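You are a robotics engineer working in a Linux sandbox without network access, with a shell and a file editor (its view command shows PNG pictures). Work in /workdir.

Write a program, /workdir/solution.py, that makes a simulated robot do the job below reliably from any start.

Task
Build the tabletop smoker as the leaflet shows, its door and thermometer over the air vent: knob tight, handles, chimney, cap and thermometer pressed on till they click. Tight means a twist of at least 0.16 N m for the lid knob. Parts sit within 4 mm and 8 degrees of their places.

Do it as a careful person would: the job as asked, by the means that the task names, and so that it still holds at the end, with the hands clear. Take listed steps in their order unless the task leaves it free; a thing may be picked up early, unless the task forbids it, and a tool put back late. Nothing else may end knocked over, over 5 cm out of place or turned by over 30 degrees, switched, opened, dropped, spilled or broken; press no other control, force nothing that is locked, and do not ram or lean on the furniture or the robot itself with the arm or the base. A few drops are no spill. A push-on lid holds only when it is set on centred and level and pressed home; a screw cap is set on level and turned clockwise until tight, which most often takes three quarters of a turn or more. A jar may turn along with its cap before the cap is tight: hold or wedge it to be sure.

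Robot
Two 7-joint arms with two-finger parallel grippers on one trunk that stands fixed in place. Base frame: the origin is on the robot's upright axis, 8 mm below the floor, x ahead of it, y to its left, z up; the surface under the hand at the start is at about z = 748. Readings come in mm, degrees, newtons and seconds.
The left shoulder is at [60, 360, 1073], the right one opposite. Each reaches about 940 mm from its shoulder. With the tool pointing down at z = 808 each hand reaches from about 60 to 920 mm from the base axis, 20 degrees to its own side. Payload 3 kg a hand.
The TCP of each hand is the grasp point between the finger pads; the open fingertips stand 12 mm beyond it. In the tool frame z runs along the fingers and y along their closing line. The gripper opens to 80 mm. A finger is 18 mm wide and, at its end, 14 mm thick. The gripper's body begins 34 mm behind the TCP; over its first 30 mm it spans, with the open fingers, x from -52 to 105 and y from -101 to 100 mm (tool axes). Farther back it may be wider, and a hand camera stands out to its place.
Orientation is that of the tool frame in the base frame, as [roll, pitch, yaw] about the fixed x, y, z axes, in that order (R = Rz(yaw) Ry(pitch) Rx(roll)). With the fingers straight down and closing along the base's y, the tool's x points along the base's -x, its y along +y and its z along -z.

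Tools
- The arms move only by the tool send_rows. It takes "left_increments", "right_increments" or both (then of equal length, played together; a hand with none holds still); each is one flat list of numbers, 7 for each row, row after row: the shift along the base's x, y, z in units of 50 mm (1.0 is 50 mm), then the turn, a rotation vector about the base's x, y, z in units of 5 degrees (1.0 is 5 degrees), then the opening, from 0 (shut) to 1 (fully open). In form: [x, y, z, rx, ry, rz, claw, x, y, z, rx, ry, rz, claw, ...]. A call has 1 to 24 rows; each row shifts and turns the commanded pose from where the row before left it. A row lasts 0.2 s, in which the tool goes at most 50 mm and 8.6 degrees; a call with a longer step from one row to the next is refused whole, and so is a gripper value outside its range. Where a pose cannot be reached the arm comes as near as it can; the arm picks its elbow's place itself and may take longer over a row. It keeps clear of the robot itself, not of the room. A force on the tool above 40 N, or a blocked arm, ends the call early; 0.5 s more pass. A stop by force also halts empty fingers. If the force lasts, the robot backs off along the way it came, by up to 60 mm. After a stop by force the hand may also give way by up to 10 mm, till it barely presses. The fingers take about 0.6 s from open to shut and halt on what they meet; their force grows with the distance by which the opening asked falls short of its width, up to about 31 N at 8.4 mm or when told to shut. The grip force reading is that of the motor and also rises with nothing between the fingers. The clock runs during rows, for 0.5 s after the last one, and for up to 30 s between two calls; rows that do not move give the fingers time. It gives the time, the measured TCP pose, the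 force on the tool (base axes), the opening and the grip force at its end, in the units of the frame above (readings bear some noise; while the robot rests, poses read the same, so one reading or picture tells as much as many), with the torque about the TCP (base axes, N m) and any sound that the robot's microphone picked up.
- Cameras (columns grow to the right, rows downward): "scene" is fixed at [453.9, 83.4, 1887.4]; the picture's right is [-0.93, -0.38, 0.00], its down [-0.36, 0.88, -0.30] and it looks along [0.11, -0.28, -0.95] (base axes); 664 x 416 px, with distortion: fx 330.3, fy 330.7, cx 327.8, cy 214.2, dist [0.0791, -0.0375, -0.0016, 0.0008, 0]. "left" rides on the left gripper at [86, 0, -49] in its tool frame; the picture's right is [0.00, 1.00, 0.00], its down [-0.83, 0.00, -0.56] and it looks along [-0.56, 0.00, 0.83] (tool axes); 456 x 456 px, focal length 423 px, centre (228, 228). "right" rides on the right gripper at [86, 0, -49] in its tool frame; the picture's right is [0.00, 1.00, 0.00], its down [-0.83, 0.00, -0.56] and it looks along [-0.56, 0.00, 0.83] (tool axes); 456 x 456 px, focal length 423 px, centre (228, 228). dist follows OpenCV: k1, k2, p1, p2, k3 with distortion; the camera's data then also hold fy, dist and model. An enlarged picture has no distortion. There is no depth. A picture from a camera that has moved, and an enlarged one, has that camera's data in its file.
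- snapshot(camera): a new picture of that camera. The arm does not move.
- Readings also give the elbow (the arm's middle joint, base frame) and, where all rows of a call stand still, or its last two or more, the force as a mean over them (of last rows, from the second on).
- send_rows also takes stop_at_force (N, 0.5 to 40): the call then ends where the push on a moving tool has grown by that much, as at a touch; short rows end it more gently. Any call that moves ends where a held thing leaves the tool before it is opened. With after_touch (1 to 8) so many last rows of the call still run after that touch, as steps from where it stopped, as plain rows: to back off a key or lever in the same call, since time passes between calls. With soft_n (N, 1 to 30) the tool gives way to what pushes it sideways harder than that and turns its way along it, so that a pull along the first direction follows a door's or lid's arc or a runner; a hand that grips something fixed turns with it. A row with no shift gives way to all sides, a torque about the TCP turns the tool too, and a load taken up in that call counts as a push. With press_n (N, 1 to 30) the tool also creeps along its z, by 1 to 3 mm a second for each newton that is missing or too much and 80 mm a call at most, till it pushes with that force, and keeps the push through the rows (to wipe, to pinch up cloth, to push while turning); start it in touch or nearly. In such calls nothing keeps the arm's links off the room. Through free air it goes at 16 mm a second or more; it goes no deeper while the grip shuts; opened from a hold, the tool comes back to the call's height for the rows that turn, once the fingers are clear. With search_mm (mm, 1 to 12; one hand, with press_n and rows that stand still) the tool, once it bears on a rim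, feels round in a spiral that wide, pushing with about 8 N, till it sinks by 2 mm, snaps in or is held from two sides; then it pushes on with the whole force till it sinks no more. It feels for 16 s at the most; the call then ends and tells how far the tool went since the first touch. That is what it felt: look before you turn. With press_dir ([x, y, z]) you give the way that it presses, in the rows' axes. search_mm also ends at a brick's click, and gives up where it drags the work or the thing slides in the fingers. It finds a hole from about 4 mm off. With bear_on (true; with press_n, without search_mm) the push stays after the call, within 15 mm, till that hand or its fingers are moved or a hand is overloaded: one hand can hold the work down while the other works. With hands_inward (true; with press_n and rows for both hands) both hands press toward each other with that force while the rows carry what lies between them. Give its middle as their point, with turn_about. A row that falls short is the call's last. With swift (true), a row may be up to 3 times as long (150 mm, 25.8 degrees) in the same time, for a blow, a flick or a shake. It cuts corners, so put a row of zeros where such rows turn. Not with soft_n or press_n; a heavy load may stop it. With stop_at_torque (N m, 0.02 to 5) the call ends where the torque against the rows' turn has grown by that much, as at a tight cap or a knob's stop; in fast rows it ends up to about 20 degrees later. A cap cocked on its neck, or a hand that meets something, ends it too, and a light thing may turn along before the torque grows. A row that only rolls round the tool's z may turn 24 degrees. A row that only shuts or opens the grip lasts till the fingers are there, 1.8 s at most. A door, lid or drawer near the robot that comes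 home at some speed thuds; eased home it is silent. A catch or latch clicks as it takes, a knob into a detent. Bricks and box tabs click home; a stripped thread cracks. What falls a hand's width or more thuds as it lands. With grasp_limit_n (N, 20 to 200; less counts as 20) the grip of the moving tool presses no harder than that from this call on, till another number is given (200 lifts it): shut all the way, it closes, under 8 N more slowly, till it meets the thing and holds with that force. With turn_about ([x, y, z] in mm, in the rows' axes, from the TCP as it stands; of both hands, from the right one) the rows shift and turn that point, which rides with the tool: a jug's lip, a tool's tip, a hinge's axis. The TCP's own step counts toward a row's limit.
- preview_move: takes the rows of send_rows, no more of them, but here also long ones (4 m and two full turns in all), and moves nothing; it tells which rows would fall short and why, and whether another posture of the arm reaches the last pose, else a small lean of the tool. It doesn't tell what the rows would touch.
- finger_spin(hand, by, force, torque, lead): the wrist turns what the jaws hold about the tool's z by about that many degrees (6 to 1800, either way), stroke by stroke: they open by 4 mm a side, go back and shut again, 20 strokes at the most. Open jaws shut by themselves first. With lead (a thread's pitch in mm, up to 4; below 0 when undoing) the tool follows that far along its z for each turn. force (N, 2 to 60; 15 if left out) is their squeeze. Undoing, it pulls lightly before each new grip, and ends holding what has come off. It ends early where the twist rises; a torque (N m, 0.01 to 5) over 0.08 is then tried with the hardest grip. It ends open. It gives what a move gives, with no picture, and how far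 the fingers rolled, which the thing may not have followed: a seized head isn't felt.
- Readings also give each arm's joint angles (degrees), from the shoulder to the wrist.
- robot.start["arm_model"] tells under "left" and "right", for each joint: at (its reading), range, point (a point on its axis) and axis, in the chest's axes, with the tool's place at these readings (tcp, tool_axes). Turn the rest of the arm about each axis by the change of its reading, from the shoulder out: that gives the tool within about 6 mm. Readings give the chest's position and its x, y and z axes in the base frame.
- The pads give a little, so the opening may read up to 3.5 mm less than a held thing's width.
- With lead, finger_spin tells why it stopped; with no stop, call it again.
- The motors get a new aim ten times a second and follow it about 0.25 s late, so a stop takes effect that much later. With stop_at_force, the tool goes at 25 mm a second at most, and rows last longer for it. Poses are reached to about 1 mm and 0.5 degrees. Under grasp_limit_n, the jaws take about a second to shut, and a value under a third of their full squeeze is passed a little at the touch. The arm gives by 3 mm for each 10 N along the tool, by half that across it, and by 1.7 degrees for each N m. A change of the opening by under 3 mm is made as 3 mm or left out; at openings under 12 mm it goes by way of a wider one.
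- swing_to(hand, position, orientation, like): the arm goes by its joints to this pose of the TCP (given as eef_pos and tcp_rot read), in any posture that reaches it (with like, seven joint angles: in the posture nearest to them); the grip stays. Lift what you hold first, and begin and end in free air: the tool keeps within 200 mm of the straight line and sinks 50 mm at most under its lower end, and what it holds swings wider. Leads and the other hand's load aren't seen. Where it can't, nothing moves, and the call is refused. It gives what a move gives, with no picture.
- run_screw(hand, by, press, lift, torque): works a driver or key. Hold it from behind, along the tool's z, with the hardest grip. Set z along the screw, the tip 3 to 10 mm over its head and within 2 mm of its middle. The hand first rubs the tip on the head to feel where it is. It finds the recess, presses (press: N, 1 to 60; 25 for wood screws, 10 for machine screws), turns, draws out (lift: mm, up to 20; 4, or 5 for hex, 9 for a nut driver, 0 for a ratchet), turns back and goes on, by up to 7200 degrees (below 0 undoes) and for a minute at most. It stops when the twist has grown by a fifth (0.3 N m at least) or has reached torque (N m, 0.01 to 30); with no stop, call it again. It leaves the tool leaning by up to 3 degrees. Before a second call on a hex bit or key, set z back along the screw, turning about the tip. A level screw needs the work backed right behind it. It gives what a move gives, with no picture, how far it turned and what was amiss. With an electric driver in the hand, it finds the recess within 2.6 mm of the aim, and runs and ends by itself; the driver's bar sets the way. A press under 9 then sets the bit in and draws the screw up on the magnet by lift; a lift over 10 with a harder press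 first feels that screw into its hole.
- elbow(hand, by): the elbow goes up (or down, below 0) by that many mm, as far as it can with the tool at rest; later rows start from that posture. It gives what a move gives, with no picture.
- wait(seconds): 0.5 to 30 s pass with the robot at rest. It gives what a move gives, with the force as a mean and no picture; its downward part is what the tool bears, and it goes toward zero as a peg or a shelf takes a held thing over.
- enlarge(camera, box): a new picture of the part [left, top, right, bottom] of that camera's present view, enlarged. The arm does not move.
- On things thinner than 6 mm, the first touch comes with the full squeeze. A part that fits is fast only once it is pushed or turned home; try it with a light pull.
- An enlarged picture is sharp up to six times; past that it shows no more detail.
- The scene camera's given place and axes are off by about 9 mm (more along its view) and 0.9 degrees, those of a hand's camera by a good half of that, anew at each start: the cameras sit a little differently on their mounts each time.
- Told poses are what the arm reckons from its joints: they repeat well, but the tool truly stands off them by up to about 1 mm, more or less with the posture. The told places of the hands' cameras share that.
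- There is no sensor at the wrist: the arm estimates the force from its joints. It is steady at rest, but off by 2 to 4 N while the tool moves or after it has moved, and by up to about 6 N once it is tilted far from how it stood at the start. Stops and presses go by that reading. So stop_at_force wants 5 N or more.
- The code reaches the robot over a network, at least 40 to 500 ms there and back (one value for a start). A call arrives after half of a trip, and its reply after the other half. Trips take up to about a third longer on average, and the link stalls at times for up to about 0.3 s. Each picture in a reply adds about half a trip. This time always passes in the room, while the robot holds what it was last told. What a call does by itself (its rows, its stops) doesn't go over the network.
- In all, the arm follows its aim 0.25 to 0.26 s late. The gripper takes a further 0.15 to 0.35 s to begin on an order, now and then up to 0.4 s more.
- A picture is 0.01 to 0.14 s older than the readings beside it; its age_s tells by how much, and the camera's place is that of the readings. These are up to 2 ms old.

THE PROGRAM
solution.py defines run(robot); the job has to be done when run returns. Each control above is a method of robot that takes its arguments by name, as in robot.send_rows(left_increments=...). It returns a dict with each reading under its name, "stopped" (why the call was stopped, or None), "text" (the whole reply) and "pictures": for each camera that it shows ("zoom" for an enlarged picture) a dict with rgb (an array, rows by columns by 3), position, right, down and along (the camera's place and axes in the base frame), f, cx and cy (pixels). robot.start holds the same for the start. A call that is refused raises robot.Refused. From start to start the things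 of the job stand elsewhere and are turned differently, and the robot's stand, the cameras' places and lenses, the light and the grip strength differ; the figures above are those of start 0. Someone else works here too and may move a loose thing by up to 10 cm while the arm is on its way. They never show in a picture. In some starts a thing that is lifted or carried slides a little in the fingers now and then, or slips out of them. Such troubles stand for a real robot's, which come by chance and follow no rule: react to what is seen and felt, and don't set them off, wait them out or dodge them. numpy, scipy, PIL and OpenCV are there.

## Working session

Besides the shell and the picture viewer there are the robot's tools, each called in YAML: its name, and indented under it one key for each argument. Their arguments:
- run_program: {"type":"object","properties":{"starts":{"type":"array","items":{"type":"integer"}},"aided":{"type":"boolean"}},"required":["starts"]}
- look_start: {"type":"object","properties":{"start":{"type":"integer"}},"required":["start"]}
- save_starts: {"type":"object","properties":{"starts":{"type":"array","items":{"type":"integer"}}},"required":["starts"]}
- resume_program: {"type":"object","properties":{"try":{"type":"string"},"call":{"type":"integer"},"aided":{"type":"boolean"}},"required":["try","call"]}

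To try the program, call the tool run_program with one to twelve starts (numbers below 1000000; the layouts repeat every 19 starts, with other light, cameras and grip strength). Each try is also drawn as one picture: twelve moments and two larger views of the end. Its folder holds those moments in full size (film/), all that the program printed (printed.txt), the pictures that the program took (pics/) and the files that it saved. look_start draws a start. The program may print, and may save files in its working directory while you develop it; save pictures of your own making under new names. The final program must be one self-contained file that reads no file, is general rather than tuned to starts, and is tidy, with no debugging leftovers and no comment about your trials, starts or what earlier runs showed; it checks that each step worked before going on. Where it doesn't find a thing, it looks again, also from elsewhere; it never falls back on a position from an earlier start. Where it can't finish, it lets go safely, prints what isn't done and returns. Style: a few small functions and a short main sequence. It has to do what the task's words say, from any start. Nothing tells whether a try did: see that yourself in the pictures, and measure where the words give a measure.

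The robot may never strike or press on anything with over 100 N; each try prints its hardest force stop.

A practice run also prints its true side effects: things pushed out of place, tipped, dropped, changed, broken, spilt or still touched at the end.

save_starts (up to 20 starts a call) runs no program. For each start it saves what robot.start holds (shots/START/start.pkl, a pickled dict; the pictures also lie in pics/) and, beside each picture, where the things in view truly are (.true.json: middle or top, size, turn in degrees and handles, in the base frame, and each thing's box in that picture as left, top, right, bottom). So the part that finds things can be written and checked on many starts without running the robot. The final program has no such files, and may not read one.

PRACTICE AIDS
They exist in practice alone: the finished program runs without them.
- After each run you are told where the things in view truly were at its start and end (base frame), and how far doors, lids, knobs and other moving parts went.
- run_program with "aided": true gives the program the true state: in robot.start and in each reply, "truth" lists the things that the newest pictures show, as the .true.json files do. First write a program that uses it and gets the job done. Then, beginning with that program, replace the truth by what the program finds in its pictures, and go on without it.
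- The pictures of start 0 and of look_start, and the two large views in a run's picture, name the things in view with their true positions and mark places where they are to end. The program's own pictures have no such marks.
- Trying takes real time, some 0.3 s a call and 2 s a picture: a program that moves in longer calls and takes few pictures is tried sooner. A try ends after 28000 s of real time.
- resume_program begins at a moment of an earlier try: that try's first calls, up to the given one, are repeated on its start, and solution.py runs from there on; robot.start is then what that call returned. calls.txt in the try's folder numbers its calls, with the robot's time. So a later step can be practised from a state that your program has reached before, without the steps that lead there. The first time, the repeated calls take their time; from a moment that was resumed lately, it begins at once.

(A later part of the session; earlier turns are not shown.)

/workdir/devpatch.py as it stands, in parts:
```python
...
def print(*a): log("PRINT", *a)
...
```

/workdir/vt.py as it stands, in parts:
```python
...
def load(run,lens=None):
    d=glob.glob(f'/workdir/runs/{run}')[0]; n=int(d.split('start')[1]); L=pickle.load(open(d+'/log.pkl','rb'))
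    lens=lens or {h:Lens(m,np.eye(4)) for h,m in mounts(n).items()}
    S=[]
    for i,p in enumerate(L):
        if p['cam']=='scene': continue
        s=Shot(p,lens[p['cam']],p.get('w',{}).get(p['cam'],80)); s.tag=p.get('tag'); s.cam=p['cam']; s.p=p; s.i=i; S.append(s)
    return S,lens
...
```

```bash
cd /workdir && cat src/f_bench.py
```

```text
# ---------------------------------------------------------------- knowing where things are

# The left hand's x, y, z, yaw and tilt for a look over the table; the right hand mirrors them.
SURVEY = [(400, 620, 1200, 10, -14), (420, 320, 1200, 0, -4), (450, 80, 1200, -10, -14), (700, 250, 1180, 80, -10),
          (480, 520, 1200, 90, -14), (640, 360, 1130, 0, -20), (720, 420, 1180, -90, -2), (620, 300, 1150, -180, -25)]
LOOKING = 44  # the opening at which a hand's camera sees both fingers whole
SURE = 0.2  # the score from which a thing counts as seen
TALLEST = 130  # of the loose things
ARMS_APART = 240
TABLE_MIDDLE, TABLE_SPAN = frame(650, -100), [400, 800]


def cheapest(options, surcharge):
    """The best of (cost, option) pairs after a surcharge, which is only worked out where it can matter."""
    least, choice = np.inf, None
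    for cost, option in sorted(options, key=lambda entry: entry[0]):
        if cost >= least:
            break
        cost += surcharge(option)
        if cost < least:
            least, choice = cost, option
    return least, choice


class Bench:
    """The arms, and what is known of the things on the table."""

    def __init__(self, robot):
        self.arms = [Arm(robot, name) for name in ("left", "right")]
        self.table, self.things, self.carriers, self.arm = 740, {}, {}, self.arms[0]
        for name, (shape, _, riders) in LAYOUT.items():
            self.things[name] = Body(shape, TABLE_MIDDLE)
            self.things |= {rider: Body(SHAPES[rider], TABLE_MIDDLE @ frame(*at)) for rider, at in riders.items()}
            self.carriers |= dict.fromkeys(riders, name)
        self.lost, self.shifts = set(self.things), itertools.cycle((0, 50, -25, 25))
        self.first_shots = []  # of the table before anything was touched
        self.places = []  # on the table: where parts stood at first, and between neighbours
        self.failures = []  # the tool's poses in which work on the present part came to nothing

    def heard(self, sound):
        return sum(arm.sounds.count(sound) for arm in self.arms)

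    @property
    def clicks(self):
        return self.heard("snap") - self.heard("pop")

    def distrust(self, tool):
        """What a pose costs for being like others that came to nothing."""
        return sum(5 for failed in self.failures if norm(turn_of(inv(failed) @ tool)) < 30)

    def partner(self, arm):
        return self.arms[arm is self.arms[0]]

    def others(self, *names):
        known = [body for name, body in self.things.items() if name not in (*names, *self.lost)]
        return known + [Body(TABLE, frame(z=self.table))]

    def skyline(self, *names):
        """What a travelling hand keeps clear of, also if something on the table has been moved."""
        return self.others(*names) + [Body(TABLE, frame(z=self.table + TALLEST))]

    def stack(self, name):
        """The thing and all that it carries."""
        riders = [rider for rider, carrier in self.carriers.items() if carrier == name]
        return [name] + [top for rider in riders for top in self.stack(rider)]

    def put(self, name, pose):
        sunk = self.table - apply(pose, self.things[name].shape.wire)[:, 2].min()
        motion = raised(pose, max(0, sunk - 1)) @ inv(self.things[name].pose)
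        for moved in self.stack(name):
            self.things[moved].pose = motion @ self.things[moved].pose
            self.lost.discard(moved)

    def seat(self, part):
        return self.things[part.host].pose @ part.seat

    def is_seated(self, part):
        miss = inv(self.seat(part)) @ self.things[part.name].pose
        return (max(norm(miss[:3, 3]), norm(miss[:3, 2] - [0, 0, 1]) * part.shape.radius) < 3.8
                and (part.symmetry == ROUND or abs(wrap(yaw_of(miss), part.symmetry)) < 4))

    def use(self, arm):
        for other in self.arms:
            if other is not arm or abs(arm.joints[2]) > 40:
                other.park(self.skyline())
        self.arm = arm

    def overview(self):
        """Shots of the whole table, each time from somewhat other places."""
        shots, shift = [], next(self.shifts)
        for arm in (self.arm, self.partner(self.arm)):
            self.use(arm)
            arm.opening = LOOKING
            for x, y, z, yaw, tilt in SURVEY:
                arm.travel(tool_pose([x + shift, (y + shift) * arm.side, z], yaw * arm.side, tilt), self.skyline())
                shots.append(arm.shoot())
        return shots

    def survey(self):
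        shots, lenses = self.overview(), [arm.lens for arm in self.arms]
        self.table = align_lenses(shots, lenses, self.table)
        for name in LAYOUT:
            self.find(name, shots)
        self.table, self.first_shots = fit_lenses(shots, lenses, self.others()[:-1], self.table), shots
        self.note_places()
        for shot in shots:
            shot.maps.clear()

    def note_places(self):
        feet = [self.things[part.name].pose[:3, 3] for part in PARTS
                if part.fastening == "loose" and part.name in LAYOUT.keys() - self.lost]
        pairs = itertools.combinations_with_replacement(feet, 2)
        self.places = [frame(*(a + b) / 2) for a, b in pairs if norm(a - b) < 300]

    def stands_apart(self, body):
        return all(norm((body.pose - other.pose)[:2, 3])
                   > 0.8 * sum(b.shape.bounds.high[:2].min() for b in (body, other)) for other in self.others()[:-1])

    def has_room(self, body):
        """Whether the body is neither sunk into something known nor the same as it."""
        core = Body(Shape(Box(1, 1, 1)), frame(*body.middle))
        return all(clearance([body, core], [other], 0) > -3.5
                   and (other.shape is not body.shape or norm(body.middle - other.middle) > 10)
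                   for other in self.others()[:-1])

    def way_out(self, body):
        """The shift along the table after which the smoker does not stand out over the body."""
        smoker = np.vstack([other.wire for other in map(self.things.get, self.stack("bowl"))])
        away = (body.middle - self.things["bowl"].middle)[:2]
        for shift in np.outer(range(0, 100, 10), away / norm(away)):
            if body.wire[:, 2].min() > self.table + 20 or cdist(body.wire[:, :2] + shift, smoker[:, :2]).min() > 8:
                break
        return frame(*shift)

    def stops(self, part):
        """The poses in which there is room to set the part down."""
        bodies = (Body(part.shape, place @ stance) for place in self.places for stance in part.stances(45))
        bodies = (Body(part.shape, self.way_out(body) @ body.pose) for body in bodies)
        return [body.pose for body in bodies if clearance([body], self.others(part.name)[:-1], 8) >= 8]

    def spots(self, name):
        """Places all over the table, four of them next to where the thing was."""
        places = self.things[name].middle[:2] + grid(200, 800, 1600)[:, :2, 3] + 100
        return [frame(*place, self.table) for place in places if all(abs(place - TABLE_MIDDLE[:2, 3]) < TABLE_SPAN)]

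    def standing(self, name, shots):
        """The score and body for a thing, with what it carries, that stands anywhere on the table."""
        (shape, turns, _), back, others = LAYOUT[name], inv(self.things[name].pose), self.others()
        whole = Shape(*(solid for body in map(self.things.get, self.stack(name))
                        for solid in body.shape.solids_at(back @ body.pose)))
        poses = [spot @ turn for spot in self.spots(name) for turn in around(*turns or [0])]
        for mark, body in ranked(search(whole if turns else whole.drawing(False), poses, shots, STANDING, others)):
            if self.stands_apart(Body(shape, body.pose)) and (name != "knob" or brownness(body, shots, others) > 0.83):
                body = body if turns else turned_to_fit(Body(whole, body.pose), shots, others)
                return [(mark, brass_ahead(body, shots, others) if shape is LID else body)]
        return []

    def tumbled(self, part, shots):
        """Scores and bodies for a part that lies, or leans near its last place, where nothing like it was at first."""
        def novel(scored):
            return [(mark - max(0, score(body, self.first_shots, others)), body) for mark, body in scored]

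        others, last, leaning = self.others(), self.things[part.name].middle[:2], list(part.stances(15, propped=True))
        lying = [raised(spot @ stance, 3) for spot in self.spots(part.name) for stance in part.stances(15)]
        propped = [frame(*last, self.table + height) @ stance for height in (7, 17) for stance in leaning]
        found = novel(entry for poses in (lying, propped) for entry in search(part.shape, poses, shots, FALLEN, others))
        found += novel(turned_every_way(ranked(found)[0][1], leaning, shots, others))
        return [(mark, body) for mark, body in found if self.has_room(body)]

    def fallen(self, part, shots):
        """Scores and bodies for a part where it was, in its seat, and wherever it may have tumbled."""
        found = self.tumbled(part, shots) if part.tumbles else []
        for pose, favour in ((self.things[part.name].pose, 1.15), (self.seat(part), 1.05)):
            mark, body = match(Body(part.shape, pose), shots, FALLEN, self.others())
            found.append((favour * mark, body))
        return [(mark, Body(part.shape, levelled(body.pose)) if part.symmetry == ROUND else body)
                for mark, body in found]

    def find(self, name, shots, part=None):
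        """Searches for a thing and, if it is a part that has been handled, in every way in which it may lie."""
        self.carriers.pop(name, None)
        self.lost.update(self.stack(name))
        found = (self.standing(name, shots) if name in LAYOUT else []) + (self.fallen(part, shots) if part else [])
        for mark, body in ranked(found)[:1]:
            if mark > SURE:
                self.put(name, body.pose)

    def is_gone(self, name, shots):
        body, others = self.things[name], self.others(name)
        in_view = sum(len(shot.outline(body, others)[0]) for shot in shots) > 150
        return in_view and scan(body, shots, grid(1, 4, 4), others)[0] < 0.7 * SURE

    def review(self, name):
        """Looks all around a thing and over the table, and searches for whatever is not in its place."""
        shots = []
        with contextlib.suppress(Trouble):
            while len(shots) < 4 and name not in self.lost:
                shots.append(self.point(self.arm, name, heading(self.arm.pose) + 90, 400, -10).shoot())
        shots += self.overview()
        for other in LAYOUT:
            if other not in (name, *self.carriers) and (other in self.lost or self.is_gone(other, shots)):
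                self.find(other, shots)
        self.find(name, shots, next((part for part in PARTS if part.name == name), None))
        if name in self.lost:
            raise Trouble(f"the {name} is nowhere to be seen", name)

    def point(self, arm, name, yaw, distance, tilt, period=360):
        """Gives the arm's camera a clear view of a thing, from about that side and distance."""
        body, partner = self.things[name], self.partner(arm)
        others = self.others(name) + partner.bodies(partner.pose, partner.width)[:2]
        points, options = body.wire[::3], []
        for turn, nod, farther in itertools.product(range(-180, 180, 15), (0, -10, 10, -25), (0, -50, 60, 130)):
            pose = tool_pose(body.middle, yaw + turn, tilt + nod)
            pose = pose @ frame(*-apply(arm.lens.mount, np.array([0, 0, distance + farther])))
            detour = (wrap(turn, period) / 20) ** 2 + abs(nod) / 5 + abs(farther) / 30
            options.append((arm.strain(pose) + detour, pose))

        def hindrance(pose):
            if (cdist(arm.shadow(pose), partner.shadow(partner.pose)).min() < ARMS_APART
                    or clearance(arm.bodies(pose, 80), self.skyline(), 25) < 25):
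                return np.inf
            eye = (pose @ arm.lens.mount)[:3, 3]
            return 20 * np.any([other.hides(points, eye) for other in others], axis=0).mean()

        pose = cheapest(options, hindrance)[1]
        if pose is None:
            raise Trouble(f"the {arm.name} hand finds no view of the {name}")
        arm.opening = 80
        arm.travel(pose, self.skyline())
        return arm

    def locate(self, name, shots, slack=STANDING):
        """Fits a thing anew near its known place."""
        body, others = self.things[name], self.others(name)
        mark, body = match(body, shots, slack, others)
        if name in LAYOUT and not LAYOUT[name][1]:
            body = turned_to_fit(body, shots, others, span=2 * slack[5])
            fit(body, shots, slack, others)
        if min(mark / 1.3, score(body, shots[-1:], others)) < SURE / 2:
            raise Trouble(f"the {name} is not where it was expected", name)
        self.put(name, body.pose)

    def inspect(self, name, yaw, tilt=0):
        shot = self.point(self.arm, name, yaw, 310, tilt).shoot(self.things[name])
        self.locate(name, [shot])
        return shot

    def face(self, name, spun=False):
        """Inspects a thing from the smoker's front; one that may have spun is tried at every turn."""
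        shot = self.inspect(name, yaw_of(self.things["bowl"].pose) - 15 * self.arm.side, 5)
        if spun:
            self.put(name, turned_to_fit(self.things[name], [shot], self.others(name)).pose)
            self.locate(name, [shot])
        return shot


# ---------------------------------------------------------------- choosing a grasp

BACK = frame(z=-35)  # from a grasp to where the open fingers are clear of the part
MOST_LEAN = 55


@dataclass
class Way:
    """One way to hold a part where it rests."""
    tool: np.ndarray
    seated: bool
    effort: float
    risk: Callable  # worked out only where it can matter


@dataclass
class Grasp:
    arm: Arm
    grip: Grip
    hold: np.ndarray  # the tool's pose in the part's frame
    goal: np.ndarray  # the part's pose in its host's frame
    seated: bool  # whether that is in a seat or on the table
    final: bool  # whether it is to stay there


def risk(arm, pose, opening, width, body, obstacles):
    """The cost of how narrowly the hand gets to a body with open fingers, and up with shut ones."""
    approach = [pose, pose @ frame(z=-12)] + [raised(pose @ BACK, height) for height in (0, 45, 90, 135)]
    empty = [arm.bodies(step, opening) for step in approach]
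    full = [arm.bodies(raised(pose, height), width) for height in (12, 30, 60, 105, 150)]
    fingers, hand = 4, 15
    for ways, near in ((empty, obstacles + [body]), (full, obstacles)):
        fingers = clearance([way[0] for way in ways], obstacles, fingers)
        hand = clearance([body for way in ways for body in way[1:]], near, hand) if fingers > 0.8 else 0
        if hand < 2.5 or clearance([empty[0][0]], [body], 1) < 0.8:
            return np.inf
    return 8 / fingers + 60 / hand - 6


def is_blind(bench, part, seat, camera):
    """Whether the host hides the part's foot from a camera that rises with it to the seat's mouth."""
    foot, eye = (raised(pose, part.depth + 5)[:3, 3] for pose in (seat, camera))
    return bench.things[part.host].hides(foot[None], eye)[0]


def ways_to_hold(bench, part, pose, seated=False):
    """Lists the ways for each arm, grip and angle of the hand."""
    ways, body, others = collections.defaultdict(list), Body(part.shape, pose), bench.others(part.name)
    grips = [grip for grip in part.grips if grip.firm or not seated]
    for grip, flip, tilt in itertools.product(grips, (0, 180), range(-180, 180, 6)):
        tools = pose @ around(*range(0, 360, part.symmetry)) @ grip.at @ tool_pose([0, 0, 0], flip, tilt) @ frame(z=-3)
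        tools = tools[(lean(tools) < MOST_LEAN) & (abs(tools[:, 2, 1]) < (0.24 if part.symmetry == ROUND else 0.65))]
        for shape in (finger_shape(grip.release), WRIST):
            tools = tools[(tools[:, 2, :3] @ shape.wire.T).min(1) + tools[:, 2, 3] > bench.table]
        for arm, tool in itertools.product(bench.arms, tools):
            effort = max(arm.strain(tool), arm.strain(raised(tool, part.headroom if seated else 35)))
            if effort < np.inf:
                effort += grip.cost / 2 + lean(tool) / 9 + (lean(tool) / 42) ** 4 + bench.distrust(tool)
                effort += 12 * (seated and is_blind(bench, part, pose, tool @ arm.lens.mount))
                opening = grip.release if seated else grip.opening
                danger = functools.partial(risk, arm, tool, opening, grip.width, body, others)
                ways[arm, grip, flip, tilt].append(Way(tool, seated, effort, functools.cache(danger)))
    return ways


def best_way(ways):
    return cheapest([(way.effort, way) for way in ways], lambda way: way.risk())


def link(takes, puts):
    """The least cost of moving a part in one grasp, and the arm, grip and angle for it."""
    efforts = {key: sum(min(way.effort for way in ways[key]) for ways in (takes, puts)) for key in takes if key in puts}
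    return cheapest([(effort, key) for key, effort in efforts.items()],
                    lambda key: best_way(takes[key])[0] + best_way(puts[key])[0] - efforts[key])


def by_way_of(stops, puts):
    """The ways to put a part down at any of the stops, each with the cost of going on from there."""
    merged = collections.defaultdict(list)
    for stop in stops:
        onward = link(stop, puts)[0]
        for key, ways in stop.items() if onward < np.inf else ():
            merged[key] += [replace(way, effort=way.effort + onward) for way in ways]
    return merged


def ways_to_pause(bench, part):
    """Lists the ways to hold the part at each stop: on the table, or loosely in the seat of a twin that comes later."""
    twins = [other for other in PARTS[PARTS.index(part) + 1:] if other.shape is part.shape]
    return ([ways_to_hold(bench, part, pose) for pose in bench.stops(part)]
            + [ways_to_hold(bench, part, raised(bench.seat(twin), 5), seated=True) for twin in twins])


def choose_grasp(bench, part):
    """The grasp that best takes the part to its seat, or else to a stop on the way there."""
    pose, host, stops = bench.things[part.name].pose, bench.things[part.host].pose, []
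    takes, puts = ways_to_hold(bench, part, pose), ways_to_hold(bench, part, bench.seat(part), seated=True)
    if best_way(itertools.chain(*takes.values()))[1] is None:
        raise Trouble(f"no hand can take the {part.name} where it is")
    for _ in range(4):
        key = link(takes, puts)[1]
        if key:
            hold, put = inv(pose) @ best_way(takes[key])[1].tool, best_way(puts[key])[1]
            return Grasp(*key[:2], hold, inv(host) @ put.tool @ inv(hold), put.seated, final=not stops)
        stops = stops or ways_to_pause(bench, part)
        puts = by_way_of(stops, puts)
    raise Trouble(f"no hand can bring the {part.name} to its seat")
```

```bash
cd /workdir && cat src/d_arm.py
```

```text
# ---------------------------------------------------------------- moving

DOWN = frame(pitch=180)
DOWNWARD = [0, 0, -1]
UPPER_ARM, LOWER_ARM = 327, 393
NEAREST, FARTHEST = 232, 717  # from the shoulder to the wrist
MOST_SPIN = 148  # of the hand, either way from the middle of its range
LEAST_BEND, STEADY_BEND = -25, 5  # of the wrist; a straighter one sways to either side
COLUMN = 285  # what a hand keeps from the other arm's shoulder


def tool_pose(position, yaw, tilt=0):
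    """Fingers down, and leaning by the tilt away from the camera, which looks along the yaw."""
    return frame(*position, pitch=-tilt, yaw=yaw) @ DOWN


def heading(tool):
    return yaw_of(tool @ DOWN)


def lean(tool):
    return np.degrees(np.arccos(np.clip(-tool[..., 2, 2], -1, 1)))


def raised(pose, height):
    return frame(z=height) @ pose


class Arm:
    """One arm with its latest readings."""

    def __init__(self, robot, name):
        self.robot, self.name, self.side = robot, name, 1 if name == "left" else -1
        self.shoulder = np.array([60, 360 * self.side, 1073])
        self.sounds, self.camera = "", robot.start["pictures"][name]
        self.note(robot.start)
        self.opening = min(self.width, 80)
        self.lens = Lens(inv(self.pose) @ camera_pose(self.camera), np.eye(4))
        self.home = tool_pose([390, 590 * self.side, 1200], 35 * self.side)

    def note(self, reply):
        self.pose = frame(*reply[self.name + "_eef_pos"], *reply[self.name + "_tcp_rot"])
        self.width, self.joints = reply[self.name + "_width"], reply[self.name + "_joint angles"]
        self.push = reply[self.name + "_ft_force"][2]
        self.sounds += "".join(line for line in reply["text"].splitlines(True) if line.startswith("heard"))
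        return reply["stopped"]

    def shoot(self, body=None):
        """Takes a picture, enlarged around a body if there is room for that."""
        self.note(self.robot.wait(seconds=0.5))
        if body:
            centre = np.array([self.camera["cx"], self.camera["cy"]])
            x, y, z = apply(inv(self.pose @ self.lens.mount @ self.lens.error), body.middle)
            half = max(40, (body.shape.radius + 25) * self.camera["f"] / z)
            if half < 0.85 * centre.min():
                middle = (centre + np.array([x, y]) * self.camera["f"] / z).clip(half, 2 * centre - half)
                reply = self.robot.enlarge(camera=self.name, box=np.r_[middle - half, middle + half].round().tolist())
                return Shot(reply["pictures"]["zoom"], self.lens, self.width)
        return Shot(self.robot.snapshot(camera=self.name)["pictures"][self.name], self.lens, self.width)

    def send(self, steps, **options):
        """Plays steps of a shift and a turn each. Gives why they were stopped, if they were."""
        rows = [[*step[:3] / 50, *step[3:] / 5, self.opening / 80] for step in steps]
        for first in range(0, len(rows), 24):
            increments = {self.name + "_increments": np.ravel(rows[first:first + 24]).tolist()}
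            stopped = self.note(self.robot.send_rows(**increments, **options))
            if stopped:
                return stopped
        return None

    def follow(self, *poses, pace=45, **options):
        """Goes through the poses, at most by the pace in a row."""
        steps = []
        for before, after in zip((self.pose, *poses), poses):
            step = np.r_[after[:3, 3] - before[:3, 3], turn_of(after @ inv(before))]
            count = int(max(norm(step[:3]) / pace, norm(step[3:]) / 8.4)) + 1
            steps += [step / count] * count
        return self.send(steps, **options)

    def move(self, *poses, **options):
        stopped = self.follow(*poses, **options)
        if stopped:
            raise Trouble(f"the {self.name} hand was stopped: {stopped}")

    def aim(self, pose):
        """Takes out what is left of the way to a pose near by."""
        for _ in range(3):
            if norm(self.pose[:3, 3] - pose[:3, 3]) < 0.4 and norm(turn_of(inv(self.pose) @ pose)) < 0.4:
                break
            self.move(pose, pace=10)

    def stay(self, rows, **options):
        return self.send(np.zeros((rows, 6)), **options)

    def jaws(self, opening):
        if opening != self.opening:
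            self.opening = opening
            self.stay(3)

    def wrist(self, pose):
        """From the shoulder to the middle of the wrist."""
        axis = pose[:3, 2]
        flange = pose[:3, 3] - 207 * axis - self.shoulder
        outward = flange * [1, 1, 0]
        outward -= (outward @ axis) * axis
        return flange - 88 * outward / norm(outward)

    def bearing(self, point):
        return np.degrees(np.arctan2(point[1] - self.shoulder[1], point[0] - self.shoulder[0]))

    def spin(self, pose):
        return wrap(heading(pose) - self.bearing(pose[:3, 3]) + 45 * self.side)

    def polar(self, pose):
        """Radius, bearing, height, spin and lean of a pose, seen from the shoulder."""
        x, y, z = pose[:3, 3] - self.shoulder
        lean = turn_of(frame(yaw=-heading(pose)) @ pose @ DOWN)
        return np.r_[np.hypot(x, y), self.bearing(pose[:3, 3]), z, self.spin(pose), lean]

    def from_polar(self, polar):
        """That pose, or the nearest to it within reach."""
        radius, bearing, z, spin = polar[:4]
        pose = frame(*self.shoulder, yaw=bearing) @ frame(radius, 0, z, yaw=spin - 45 * self.side)
        pose[:3, :3] = pose[:3, :3] @ Rotation.from_rotvec(polar[4:], degrees=True).as_matrix() @ DOWN[:3, :3]
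        wrist = self.wrist(pose)
        out = norm(wrist[:2])
        allowed = np.clip(out, *np.sqrt((np.square([NEAREST, FARTHEST]) - wrist[2] ** 2).clip(0)))
        pose[:2, 3] += wrist[:2] * (allowed / out - 1)
        return pose

    def bend(self, pose):
        """The angle by which the hand points down from the line of the forearm."""
        wrist = self.wrist(pose)
        stretch = norm(wrist)
        cosine = (stretch ** 2 + LOWER_ARM ** 2 - UPPER_ARM ** 2) / (2 * LOWER_ARM * stretch)
        forearm = np.arcsin(wrist[2] / stretch) - np.arccos(min(1, cosine))
        return 78 + np.degrees(forearm - np.arcsin(pose[:2, 2] @ wrist[:2] / norm(wrist[:2])))

    def strain(self, pose):
        """How awkward a pose is for the arm: infinite if out of reach."""
        stretch, spin = norm(self.wrist(pose)), abs(self.spin(pose))
        if not NEAREST < stretch < FARTHEST or spin > MOST_SPIN:
            return np.inf
        bend, column = self.bend(pose), self.shoulder[:2] * [1, -1] - pose[:2, 3]
        if bend < LEAST_BEND or min(norm(column), norm(column + 150 * pose[:2, 2])) < COLUMN:
            return np.inf
        return max(0, stretch - 690, 270 - stretch, STEADY_BEND - bend) / 4 + (spin / 90) ** 2

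    def bodies(self, pose, opening):
        """The fingers, the hand and the forearm at a pose."""
        wrist = self.wrist(pose)
        forearm = frame(*self.shoulder + wrist, yaw=np.degrees(np.arctan2(wrist[1], wrist[0])))
        return [Body(finger_shape(round(opening)), pose), Body(WRIST, pose),
                Body(FOREARM if self.bend(pose) > STEADY_BEND else SWAYING_FOREARM, forearm)]

    def shadow(self, pose):
        """Points along the whole arm at a pose, as seen from above."""
        flange = pose[:3, 3] - 207 * pose[:3, 2]
        corners = np.array([self.shoulder, self.shoulder + self.wrist(pose), flange, pose[:3, 3]])
        return np.linspace(corners[:-1, :2], corners[1:, :2], 12).reshape(-1, 2)

    def leg(self, start, end):
        change = abs(end - start)
        count = int(max(norm(change[:3] * [1, 12, 1]) / 40,
                        (abs((end - start)[[1, 3]].sum()) + norm(change[4:])) / 8)) + 1
        return [self.from_polar(polar) for polar in np.linspace(start, end, count + 1)]

    def travel(self, goal, obstacles, load=None):
        """Goes up, across and down to the goal, no higher than is needed to clear everything."""
        def is_clear(pose):
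            carried = [Body(load.shape, pose @ load.pose)] if load else []
            return clearance(self.bodies(pose, max(self.width, self.opening)) + carried, obstacles, 25) >= 25

        start, end = self.polar(self.pose), self.polar(goal)
        for height in np.arange(max(start[2], end[2]), max(start[2], end[2], 130) + 25, 25):
            over = [np.r_[polar[:2], height, polar[3:]] for polar in (start, end)]
            if all(is_clear(pose) for pose in self.leg(*over)):
                break
        corners = [start, *over, end]
        poses = [pose for a, b in zip(corners, corners[1:]) for pose in self.leg(a, b)[1:]]
        self.move(*poses, pace=30 if load else 48)

    def park(self, obstacles):
        """Leaves the table to the other arm and straightens the elbow."""
        if norm(self.pose[:3, 3] - self.home[:3, 3]) > 20:
            self.travel(self.home, obstacles)
        if abs(self.joints[2]) > 20:
            orientation = Rotation.from_matrix(self.home[:3, :3]).as_euler("xyz", degrees=True)
            with contextlib.suppress(self.robot.Refused):
                self.note(self.robot.swing_to(hand=self.name, position=self.home[:3, 3].tolist(),
                                              orientation=orientation.tolist(), like=[-35, -29, 0, 128, 0, 80, 0]))
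```

```bash
cd /workdir && cat src/a_geometry.py; grep -n -A8 "^HANDLE\b\|^REST\b\|^DOOR\b\|^STAND\b" src/b_shapes.py; grep -n "^STANDING\|^LEANING\|^PUSHED\|^SHIFTED\|^HELD\|^COCKED\|^FALLEN" src/c_vision.py
```

```text
"""Builds the tabletop smoker.

Every part is a wire model that is fitted to the edges in the hand cameras' pictures. The same
models give the clearances for grasps and paths. Units are mm, degrees and newtons. A part's frame
has its origin in the middle of its foot, x from its front to its back and z up.
"""
import collections
import contextlib
import copy
import functools
import itertools
from dataclasses import dataclass, replace
from typing import Callable

import cv2
import numpy as np
from numpy.linalg import inv, norm
from scipy.optimize import least_squares
from scipy.spatial.distance import cdist
from scipy.spatial.transform import Rotation


class Trouble(Exception):
    """A step did not work out; 'about' names the thing whose place is in doubt."""

    def __init__(self, text, about=None):
        super().__init__(text)
        self.about = about


# ---------------------------------------------------------------- frames and solids

def frame(x=0, y=0, z=0, roll=0, pitch=0, yaw=0):
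    pose = np.eye(4)
    pose[:3, :3] = Rotation.from_euler("xyz", [roll, pitch, yaw], degrees=True).as_matrix()
    pose[:3, 3] = x, y, z
    return pose


def apply(pose, points):
    return points @ pose[:3, :3].T + pose[:3, 3]


def about(centre, motion):
    """A motion that is given in another frame, in the base frame."""
    return centre @ motion @ inv(centre)


def turn_of(pose):
    return Rotation.from_matrix(pose[:3, :3]).as_rotvec(degrees=True)


def yaw_of(pose):
    return np.degrees(np.arctan2(pose[1, 0] - pose[0, 1], pose[0, 0] + pose[1, 1]))


def levelled(pose):
    """The pose, if it lies, rolled about its z till its x is level."""
    return pose @ frame(yaw=np.degrees(np.arctan2(-pose[2, 0], pose[2, 1])) * (abs(pose[2, 2]) < 0.9))


def wrap(angle, period=360):
    return (angle + period / 2) % period - period / 2


def line(start, end, spacing):
    """Rows of a point and the direction of the edge there."""
    span = np.subtract(end, start)
    count = max(1, round(norm(span) / spacing))
    points = start + np.outer((np.arange(count) + 0.5) / count, span)
    return np.c_[points, np.tile(span / norm(span), (count, 1))]


def circle(radius, z, spacing):
    angle = np.linspace(0, 2 * np.pi, max(4, round(2 * np.pi * radius / spacing)), endpoint=False)
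    cos, sin = np.cos(angle), np.sin(angle)
    return np.c_[radius * cos, radius * sin, z + 0 * cos, -sin, cos, 0 * cos]


class Box:
    """A block between two bounds on each axis; a single number means as far to either side."""

    def __init__(self, *bounds, at=np.eye(4), drawn=True):
        self.low, self.high = np.transpose([(-b, b) if np.isscalar(b) else b for b in bounds]) * 1.0
        self.at, self.back, self.drawn = at, inv(at), drawn

    def edges(self, spacing, eye=None):
        corners = np.array(list(itertools.product(*zip(self.low, self.high))))
        return np.vstack([line(a, b, spacing) for a, b in itertools.combinations(corners, 2)
                          if (a != b).sum() == 1])

    def distance(self, points):
        beyond = np.maximum(self.low - points, points - self.high)
        return norm(np.maximum(beyond, 0), axis=1) + np.minimum(beyond.max(1), 0)

    def hides(self, points, eye):
        bounds = np.array([self.low + SKIN, self.high - SKIN])[:, None]
        along = (bounds - points) / (eye - points + 1e-9)
        return np.maximum(along.min(0).max(1), 0) < np.minimum(along.max(0).min(1), 1)


class Tube:
    """A cone's frustum between two (radius, z) rims, hollow if its wall is thin."""

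    def __init__(self, low, high, wall=np.inf, at=np.eye(4), drawn=True):
        self.rims, self.wall = np.array([low, high], float), wall
        self.slope = (high[0] - low[0]) / (high[1] - low[1])
        self.at, self.back, self.drawn = at, inv(at), drawn

    def outside(self, points):
        radius = np.interp(points[..., 2], self.rims[:, 1], self.rims[:, 0])
        return np.hypot(points[..., 0], points[..., 1]) - radius

    def edges(self, spacing, eye=None):
        """The rims and, seen from an eye, the two outlines."""
        found = [circle(r - w, z, spacing) for r, z in self.rims for w in (0, self.wall) if r > w]
        if eye is not None:
            cosine = (self.rims[0, 0] + self.slope * (eye[2] - self.rims[0, 1])) / norm(eye[:2])
            for side in (-1, 1) if abs(cosine) < 1 else ():
                angle = np.arctan2(eye[1], eye[0]) + side * np.arccos(cosine)
                ends = [(r * np.cos(angle), r * np.sin(angle), z) for r, z in self.rims]
                found.append(line(*ends, spacing))
        return np.vstack(found)

    def distance(self, points):
        out = self.outside(points)
        across = np.maximum(out, -self.wall - out) / np.hypot(1, self.slope)
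        along = np.maximum(self.rims[0, 1] - points[:, 2], points[:, 2] - self.rims[1, 1])
        return np.hypot(across.clip(0), along.clip(0)) + np.minimum(np.maximum(across, along), 0)

    def hides(self, points, eye):
        ray = eye - points + 1e-9
        ends = (self.rims[:, 1:] + [[SKIN], [-SKIN]] - points[:, 2]) / ray[:, 2]
        first, last = np.sort(ends, axis=0).clip(0, 1)
        speed = (ray[:, :2] ** 2).sum(1)
        nearest = -(points[:, :2] * ray[:, :2]).sum(1) / speed
        miss = norm(points[:, :2] + nearest[:, None] * ray[:, :2], axis=1)
        flare = self.slope * ray[:, 2]
        deepest = nearest + flare * miss / np.sqrt(speed * np.maximum(speed - flare ** 2, 1e-9))
        out = self.outside(points + np.array([first, last, deepest.clip(first, last)])[..., None] * ray)
        return (first < last) & (out.min(0) < -SKIN) & (out.max(0) > SKIN - self.wall)


SKIN = 0.05  # an edge on a solid's surface is not hidden by so thin a layer of it


def lathe(*profile, **options):
    return [Tube(low, high, **options) for low, high in zip(profile, profile[1:]) if high[1] > low[1]]


class Shape:
    """Solids that make up a rigid thing."""

    def __init__(self, *solids):
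        self.solids = solids
        self.wire = np.vstack([apply(s.at, s.edges(4)[:, :3]) for s in solids])
        self.bounds = Box(*zip(self.wire.min(0), self.wire.max(0)))
        self.middle = (self.bounds.low + self.bounds.high) / 2
        self.radius = norm(self.wire - self.middle, axis=1).max()

    @functools.cache
    def drawing(self, marks):
        """The same shape, drawn by the marks that tell its turn or else by its round rest."""
        solids = self.solids_at(np.eye(4))
        for solid in solids:
            solid.drawn &= marks == (isinstance(solid, Box) or norm(solid.at[:2, 2:] * [100, 1]) > 5)
        return Shape(*solids)

    def solids_at(self, pose):
        solids = [copy.copy(solid) for solid in self.solids]
        for solid in solids:
            solid.at, solid.back = pose @ solid.at, inv(pose @ solid.at)
        return solids


@dataclass(eq=False)
class Body:
    """A shape somewhere in the base frame."""
    shape: Shape
    pose: np.ndarray

    @property
    def middle(self):
        return apply(self.pose, self.shape.middle)

    @property
    def wire(self):
        return apply(self.pose, self.shape.wire)

    def edges(self, spacing, eye):
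        found = []
        for solid in (s for s in self.shape.solids if s.drawn):
            pose = self.pose @ solid.at
            sight = apply(inv(pose), eye)
            edges = solid.edges(spacing, sight)
            if np.ptp(edges[:, 2]) > 0.5 or abs(sight[2]) > 0.22 * norm(sight):  # flat marks don't show edge on
                found.append(np.c_[apply(pose, edges[:, :3]), edges[:, 3:] @ pose[:3, :3].T])
        return np.vstack(found)

    def hides(self, points, eye):
        points, eye = apply(inv(self.pose), points), apply(inv(self.pose), eye)
        hidden = self.shape.bounds.hides(points, eye)
        if hidden.any():
            hidden[hidden] = np.any([s.hides(apply(s.back, points[hidden]), apply(s.back, eye))
                                     for s in self.shape.solids], axis=0)
        return hidden

    def distance(self, other, limit):
        """How near the other body's edges come to this one, if nearer than the limit."""
        points = apply(inv(self.pose) @ other.pose, other.shape.wire)
        points = points[self.shape.bounds.distance(points) < limit]
        if not len(points):
            return limit
        return min(s.distance(apply(s.back, points)).min() for s in self.shape.solids)


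def clearance(movers, obstacles, limit):
    for a, b in itertools.product(movers, obstacles):
        if norm(a.middle - b.middle) < a.shape.radius + b.shape.radius + limit:
            limit = min(limit, a.distance(b, limit), b.distance(a, limit))
    return limit
36:DOOR = Shape(Box(1.3, 29.8, (0, 50)), Box(3.9, 11.7, (50, 67.5)))
37:HANDLE = Shape(Box(12.3, 2.1, (0, 13)), Box(34, 7.2, (14, 30)))
38-PAN = Shape(
39-    Tube((57, 0), (57, 3)), Tube((59, 3), (65, 29), wall=2, drawn=False), Tube((75, 30), (75, 31), wall=12),
40-    *lathe((4, 3), (4, 50), (9, 50), (9, 63)))
41-GRATE = Shape(
42-    Tube((83.6, 0.9), (83.6, 2.1), wall=2.4), Box(2, 17, (3, 26)),
43-    *(Tube((1.2, -half), (1.2, half), at=frame(x, 0, 1.5, roll=90))
44-      for x in 13.7 * np.arange(-5, 6) for half in [np.sqrt(81 ** 2 - x ** 2)]))
45-GROMMET = Tube((7.7, 56), (7.7, 68), wall=3, at=frame(-46))
--
54:STAND = Shape(
55-    Box(34.8, 124.6, (0, 10)), Box(15, (90, 120), (10, 46.5)), Tube((10, 10), (10, 22), at=frame(y=45)),
56-    *(Box(x, (-120, -56), (10, 24)) for x in ((-7, -2.3), (2.3, 7))))
57:REST = Shape(
58-    Box(40, 45, (0, 7)), *(Box(19.7, y, (7, 21), at=at) for y in ((18, 22.3), (27.7, 32)) for at in around(0, 180)))
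59-TABLE = Shape(Box((0, 1200), 1100, (-60, -0.5), drawn=False))
60-
61-
62-@functools.cache
63-def finger_shape(opening):
64-    """Both fingers in the tool's frame: pads, their carriers and the links to the gripper's body."""
65-    solids = []
215:STANDING = [3, 3, 0.3, 0.1, 0.1, 8]
216:PUSHED = [3, 3, 0.3, 0.1, 0.1, 1]
217:LEANING = [3, 3, 1, 3, 3, 8]
218:COCKED = [1, 1, 0.3, 1, 1, 1]
219:FALLEN = [3, 3, 3, 6, 6, 6]
220:HELD = [2, 0.5, 2, 1, 3, 1]
221:SHIFTED = [1, 1, 1, 0.01, 0.01, 0.01]
```

```bash
cd /workdir && python3 -c "
import pickle,numpy as np
out=pickle.load(open('rest.pkl','rb'))
for n,a,d in sorted(out,key=lambda x:x[1][2]*np.sign(x[1][1])): print(n,a,d)
" | head -c 6000; cat devpatch.py | head -c 6000
```

```text
031:100 [ -1.8 -24.4   6.7   1.7   1.2] [ 0.4  1.3 -0.   3.8]
033:132 [  0.5 -22.3   6.6  -0.    0.1] [ 1.5 -0.7 -0.9  4.2]
033:116 [ -0.4 -22.2   6.5   1.2   0.8] [-0.9  4.1  0.8  3.8]
032:115 [  0.1 -22.8   6.3  -0.    0.2] [-2.   1.8  0.4  4.4]
030:39 [  0.  -22.5   6.2  -0.2  -0.1] [-1.7 -1.1 -1.4  4.4]
030:43 [  0.5 -22.3   6.1   0.    0.9] [-1.6  1.5  1.5  3.5]
029:1015 [  0.4 -22.5   5.5   0.6   0.7] [-0.4  2.7  0.8  4.5]
029:33 [  0.1 -22.5   5.5  -0.    0.6] [-2.1  5.   0.8  4.4]
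032:113 [ -0.2 -22.    5.4   1.3   1.1] [-0.3  2.5  0.8  4.2]
025:34 [ -0.  -23.    5.3  -0.4  -0.2] [ 0.5  1.5 -0.9  4.5]
026:21 [ -0.1 -22.5   5.3   0.5   0. ] [-0.1  4.   0.1  4.1]
032:108 [ -0.4 -23.4   5.3  -0.2  -0.2] [1.2 2.9 0.  3.5]
032:110 [  0.1 -23.    5.1   0.1   0.1] [ 2.   0.8 -0.   3.8]
032:109 [  0.5 -22.9   4.5  -0.2   0. ] [ 0.   1.3 -0.2  4.4]
030:38 [ -0.1 -23.3   4.3   0.6   0.2] [0.5 0.8 0.4 4.6]
026:25 [  0.2 -23.2   3.9   0.8   1. ] [-1.1 -1.   0.2  4.1]
025:30 [  0.7 -22.6   3.6  -0.8  -0.1] [0.4 2.3 0.  3.8]
032:114 [ -0.  -23.4   3.6  -0.2  -0.4] [0.9 2.8 0.2 4.1]
026:28 [  0.3 -24.1   3.   -0.2   0. ] [0.2 1.1 0.1 3.6]
031:105 [  0.2 -23.    3.    0.7   0.4] [-0.2  0.1 -0.   4.2]
031:104 [  0.1 -24.4   2.5   0.2   0. ] [-0.   0.1 -0.7  3.7]
032:111 [  0.3 -23.7   2.3   1.2   0.3] [ 0.5  0.5 -0.2  3.6]
033:120 [  0.8 -24.5   2.3  -0.1   0.9] [-0.7  1.7  0.4  4.2]
030:1018 [ -0.  -23.8   2.1  -1.    0.3] [ 0.3  0.4 -0.2  4.7]
033:129 [  0.1 -23.5   2.   -1.1  -0.3] [-0.3 -0.1  0.1  3.9]
026:42 [  0.2 -24.5   1.8  -0.1   0.1] [ 0.2 -0.2  0.1  4.3]
025:24 [  0.7 -24.5   1.6  -0.4   1.2] [-0.3  0.5  0.3  4.1]
031:102 [  0.2 -24.8   1.6   0.2  -0.3] [ 0.5 -0.9  0.   4.1]
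032:112 [  0.3 -24.4   1.6   0.3   1.1] [-0.  -0.   0.1  4. ]
026:26 [ -0.7 -25.    1.5   1.    0.4] [0.1 0.7 0.1 4.3]
025:35 [  0.5 -24.4   1.3   0.7   0.2] [-0.4  0.8  0.8  2.8]
033:125 [  0.9 -24.6   0.9  -0.4   0.6] [-0.6 -1.1  0.   3. ]
025:36 [  0.  -24.2   0.8  -0.2   1.2] [ 0.6  0.8 -0.2  4.2]
025:29 [  0.4 -24.2   0.6   1.5   1. ] [ 0.9 -0.8  0.2  4.6]
029:1007 [ -0.2 -25.    0.6   0.7   0.1] [ 0.6 -0.5  0.   3.9]
030:40 [ -0.2 -25.5   0.5   0.2   0.3] [ 0.2 -0.  -0.   4.4]
031:107 [  0.6 -25.3   0.5  -0.3  -0.5] [ 0.1 -1.   0.1  4.1]
026:37 [ -0.1 -25.6   0.3   0.1  -0.1] [-1.1 -2.1  0.1  4.4]
029:2027 [  0.4 -25.    0.2  -0.1  -0.2] [0.1 0.4 0.  4.1]
031:103 [  0.8 -23.9   0.2  -0.3   1.8] [-0.1  1.5  0.2  4.3]
025:22 [ -0.7 -25.8  -0.    0.7   0.3] [ 0.4 -0.9  0.6  4.3]
026:31 [  0.6 -25.4  -0.2  -0.3  -0.1] [1.3 2.7 0.2 3.9]
030:2033 [  0.9 -25.3  -0.2  -0.3   0. ] [0.2 0.5 0.5 3.8]
030:45 [ -0.2 -24.9  -0.2   0.4  -0.1] [0.2 0.3 0.1 4.5]
026:32 [  0.1 -25.3  -0.3   0.2   0.1] [0.2 0.5 0.1 4.3]
033:117 [  1.2 -25.   -0.3  -0.6  -0.4] [ 0.1 -0.1 -0.2  3.8]
030:32 [  0.9 -25.2  -0.5  -0.2  -0.1] [ 0.1 -0.1  0.2  4.4]
029:32 [  0.6 -25.5  -0.6  -0.    0. ] [ 0.3  0.4 -0.1  4.4]
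031:101 [  0.6 -25.4  -1.1   0.6   0.6] [-0.9  0.4  0.5  3.7]
033:118 [  0.5 -25.2  -1.3  -0.3  -0. ] [-0.   0.5 -0.1  3.6]
029:27 [ -0.3 -26.   -2.2   1.1   1. ] [-0.2 -0.4  0.4  4.1]
031:106 [ -0.3 -27.1  -4.8  -0.3  -0.1] [ 1.2 -1.  -0.2  3.7]


# ======== development logging
import resource, sys, time, pickle, traceback, builtins
np.set_printoptions(precision=1, suppress=True, linewidth=200)
G = dict(bench=None, clock=0, shots=[], fits=[], calls=0, t0=time.time(), truth=None)
def log(*a): open("out.txt", "a").write(f"{G['clock']:.0f}|{G['calls']} " + " ".join(map(str, a)) + "\n")
def print(*a): log("PRINT", *a)
def six(P): return np.r_[P[:3, 3], turn_of(P)].round(1)
def who(): return [f.name for f in traceback.extract_stack()[:-2] if f.name not in ("wrapped", "<genexpr>", "<lambda>")]
def sname(shape): return next((k for k, v in globals().items() if v is shape and k.isupper()), "?")
class Spy:
    def __init__(s, r): s.r = r; s.start = r.start; s.Refused = r.Refused
    def __getattr__(s, n):
        def call(**k):
            assert G["clock"] < G.get("cap", 3300), "practice time cap"
            r = getattr(s.r, n)(**k); G["calls"] += 1; G["clock"] = r.get("clock", G["clock"])
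            if n in ("snapshot", "enlarge"): G["truth"] = r.get("truth")
            h = "left" if "left_increments" in k or k.get("hand") == "left" else "right"
            extra = [x[:260] for x in r["text"].split("\n") if x and not x.startswith(("left_", "right_", "chest", "clock")) and "joints allow" not in x] if n != "snapshot" else []
            extra = [x[:17] if "changed by as much" in x else x for x in extra]
            extra = [x.replace("; the commanded pose is now the measured one", "") for x in extra if "stops so far" not in x]
            if any("heard" in x or len(x) > 17 and "stopped" in x for x in extra): log("EVENT", "/".join(who()[-4:-1]), *extra)
            opts = {a: b for a, b in k.items() if "increments" not in a and a != "press_dir"}
            if n == "send_rows" and (opts or extra or not any(k[h + "_increments"][:6])) or n == "swing_to":
                log("   .", "/".join(who()[-4:-1]), h[0], opts if n == "send_rows" else n, np.array(r[h + "_eef_pos"]), "F", np.array(r[h + "_ft_force"]), "Tz", r[h + "_ft_torque"][2], "w", r[h + "_width"], *extra)
            return r
        return call
_shot = Shot.__init__
def shot_init(s, picture, lens, opening):
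    _shot(s, picture, lens, opening); b = G["bench"]; s.i = len(G["shots"]); G["recent"] = G.get("recent", [])[-2:] + [s]
    G["shots"].append(dict(picture, cam=next(a.name for a in b.arms if a.lens is lens), opening=opening, mount=lens.mount, error=lens.error, truth=G["truth"], call=G["calls"], table=b.table,
                           tag=G.get("part", "") + ":" + "/".join(who()[-4:-1]), things={k: (sname(v.shape), v.pose) for k, v in b.things.items() if k not in b.lost}, tool=b.arm.pose, q=b.arm.joints))
    with open("rgb.tmp", "ab") as f: pickle.dump(G["shots"][-1].pop("rgb"), f)
Shot.__init__ = shot_init
def note_fit(body, shots, others, tag, before, slack=None, about=None):
    G["fits"].append(dict(shape=sname(body.shape), before=before, pose=body.pose, shots=[s.i for s in shots], others=[(sname(v.shape), v.pose) for v in others], who=tag, part=G.get("part"), slack=slack, about=about))
    for s in shots: G["shots"][s.i].update(told=s.told, holder=(s.blockers[1].pose, G["bench"].arm.width) if len(s.blockers) > 1 else None)
    log(f"  fit#{len(G['fits']) - 1}", tag, sname(body.shape), [s.i for s in shots], "by", np.r_[(body.pose - before)[:3, 3], turn_of(body.pose @ inv(before))], "at", np.r_[body.pose[:3, 3], yaw_of(body.pose)], "score", [round(float(score(body, [s], others)), 2) for s in shots])
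_locate = Bench.locate
def locate(b, name, shots, slack=STANDING):
    before = b.things[name].pose
    try: _locate(b, name, shots, slack)
    finally: note_fit(b.things[name], shots, b.others(name), "locate", before, slack)
Bench.locate = locate
_line_up = line_up
def line_up(b, p, g, v):
    host, hold = b.things[p.host].pose, g.hold; _line_up(b, p, g, v); own, across, anchor = G["recent"]
    note_fit(b.things[p.host], [v or own, own, anchor], b.others(p.host), "host", host, STANDING)
    note_fit(b.things[p.name], [own, across], b.others(p.name), "held", g.arm.pose @ inv(hold), HELD, g.arm.pose @ frame(z=3))
    log("  ANCHOR", (across.told - anchor.told)[:3, 3], "angle", round(wrap(heading(b.partner(g.arm).pose) - heading(g.arm.pose))))
def traced(name, after=None, owner=None):
    f = getattr(owner, name) if owner else globals()[name]
    def wrapped(*a, **k):
        if name == "install": G["part"] = a[1].name; log("==", a[1].name, f"real {time.time() - G['t0']:.0f} cpu {time.process_time():.0f}"); dump()
        r = f(*a, **k)
        if after: log(" ", name, after(r, *a))
        return r
    setattr(owner, name, wrapped) if owner else globals().__setitem__(name, wrapped)
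def dump():
    b = G["bench"]
    G.setdefault("states", {})[G.get("part")] = dict(call=G["calls"], table=b.table, things={k: (sname(v.shape), v.pose) for k, v in b.things.items()}, lens=[(a.lens.mount, a.lens.error) for a in b.arms], arm=b.arms.index(b.arm), lost=set(b.lost), carriers=dict(b.carriers), clicks=b.clicks, places=[p.tolist() for p in b.places])
traced("install")
traced("choose_grasp", lambda g, b, p: f"{g.arm.name} grip {p.grips.index(g.grip) if g.grip in p.grips else -1} tilt {-np.degrees(np.arcsin(g.hold[2, 0])):.0f} lean {lean(b.things[p.name].pose @ g.hold):.0f}/{lean(b.things[p.host].pose @ g.goal @ g.hold):.0f} final {g.final} seated {g.seated} j3 {g.arm.joints[2]}")
traced("feel", lambda r, a, g, *k: f"{who()[-1]} off {(a.pose - g)[:3, 3]}")
traced("line_up", lambda r, b, p, g, v: f"HOLD {p.name} {six(G['hold'] @ inv(g.hold))}")
traced("take", lambda r, b, p, g: G.__setitem__("hold", g.hold) or f"w {g.arm.width}")
traced("turn_knob", lambda r, *a: (round(r[0]), r[1]))
traced("review", lambda r, b, n: f"FOUND {n} {b.things[n].middle} tilt {180 - lean(b.things[n].pose):.0f}", Bench)
traced("insert", lambda r, b, p, g, v: f"IN {p.name} {six(inv(b.seat(p)) @ g.arm.pose @ inv(g.goal @ g.hold) @ p.seat)}")
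traced("is_seated", lambda r, b, p: f"{r} {six(inv(b.seat(p)) @ b.things[p
```

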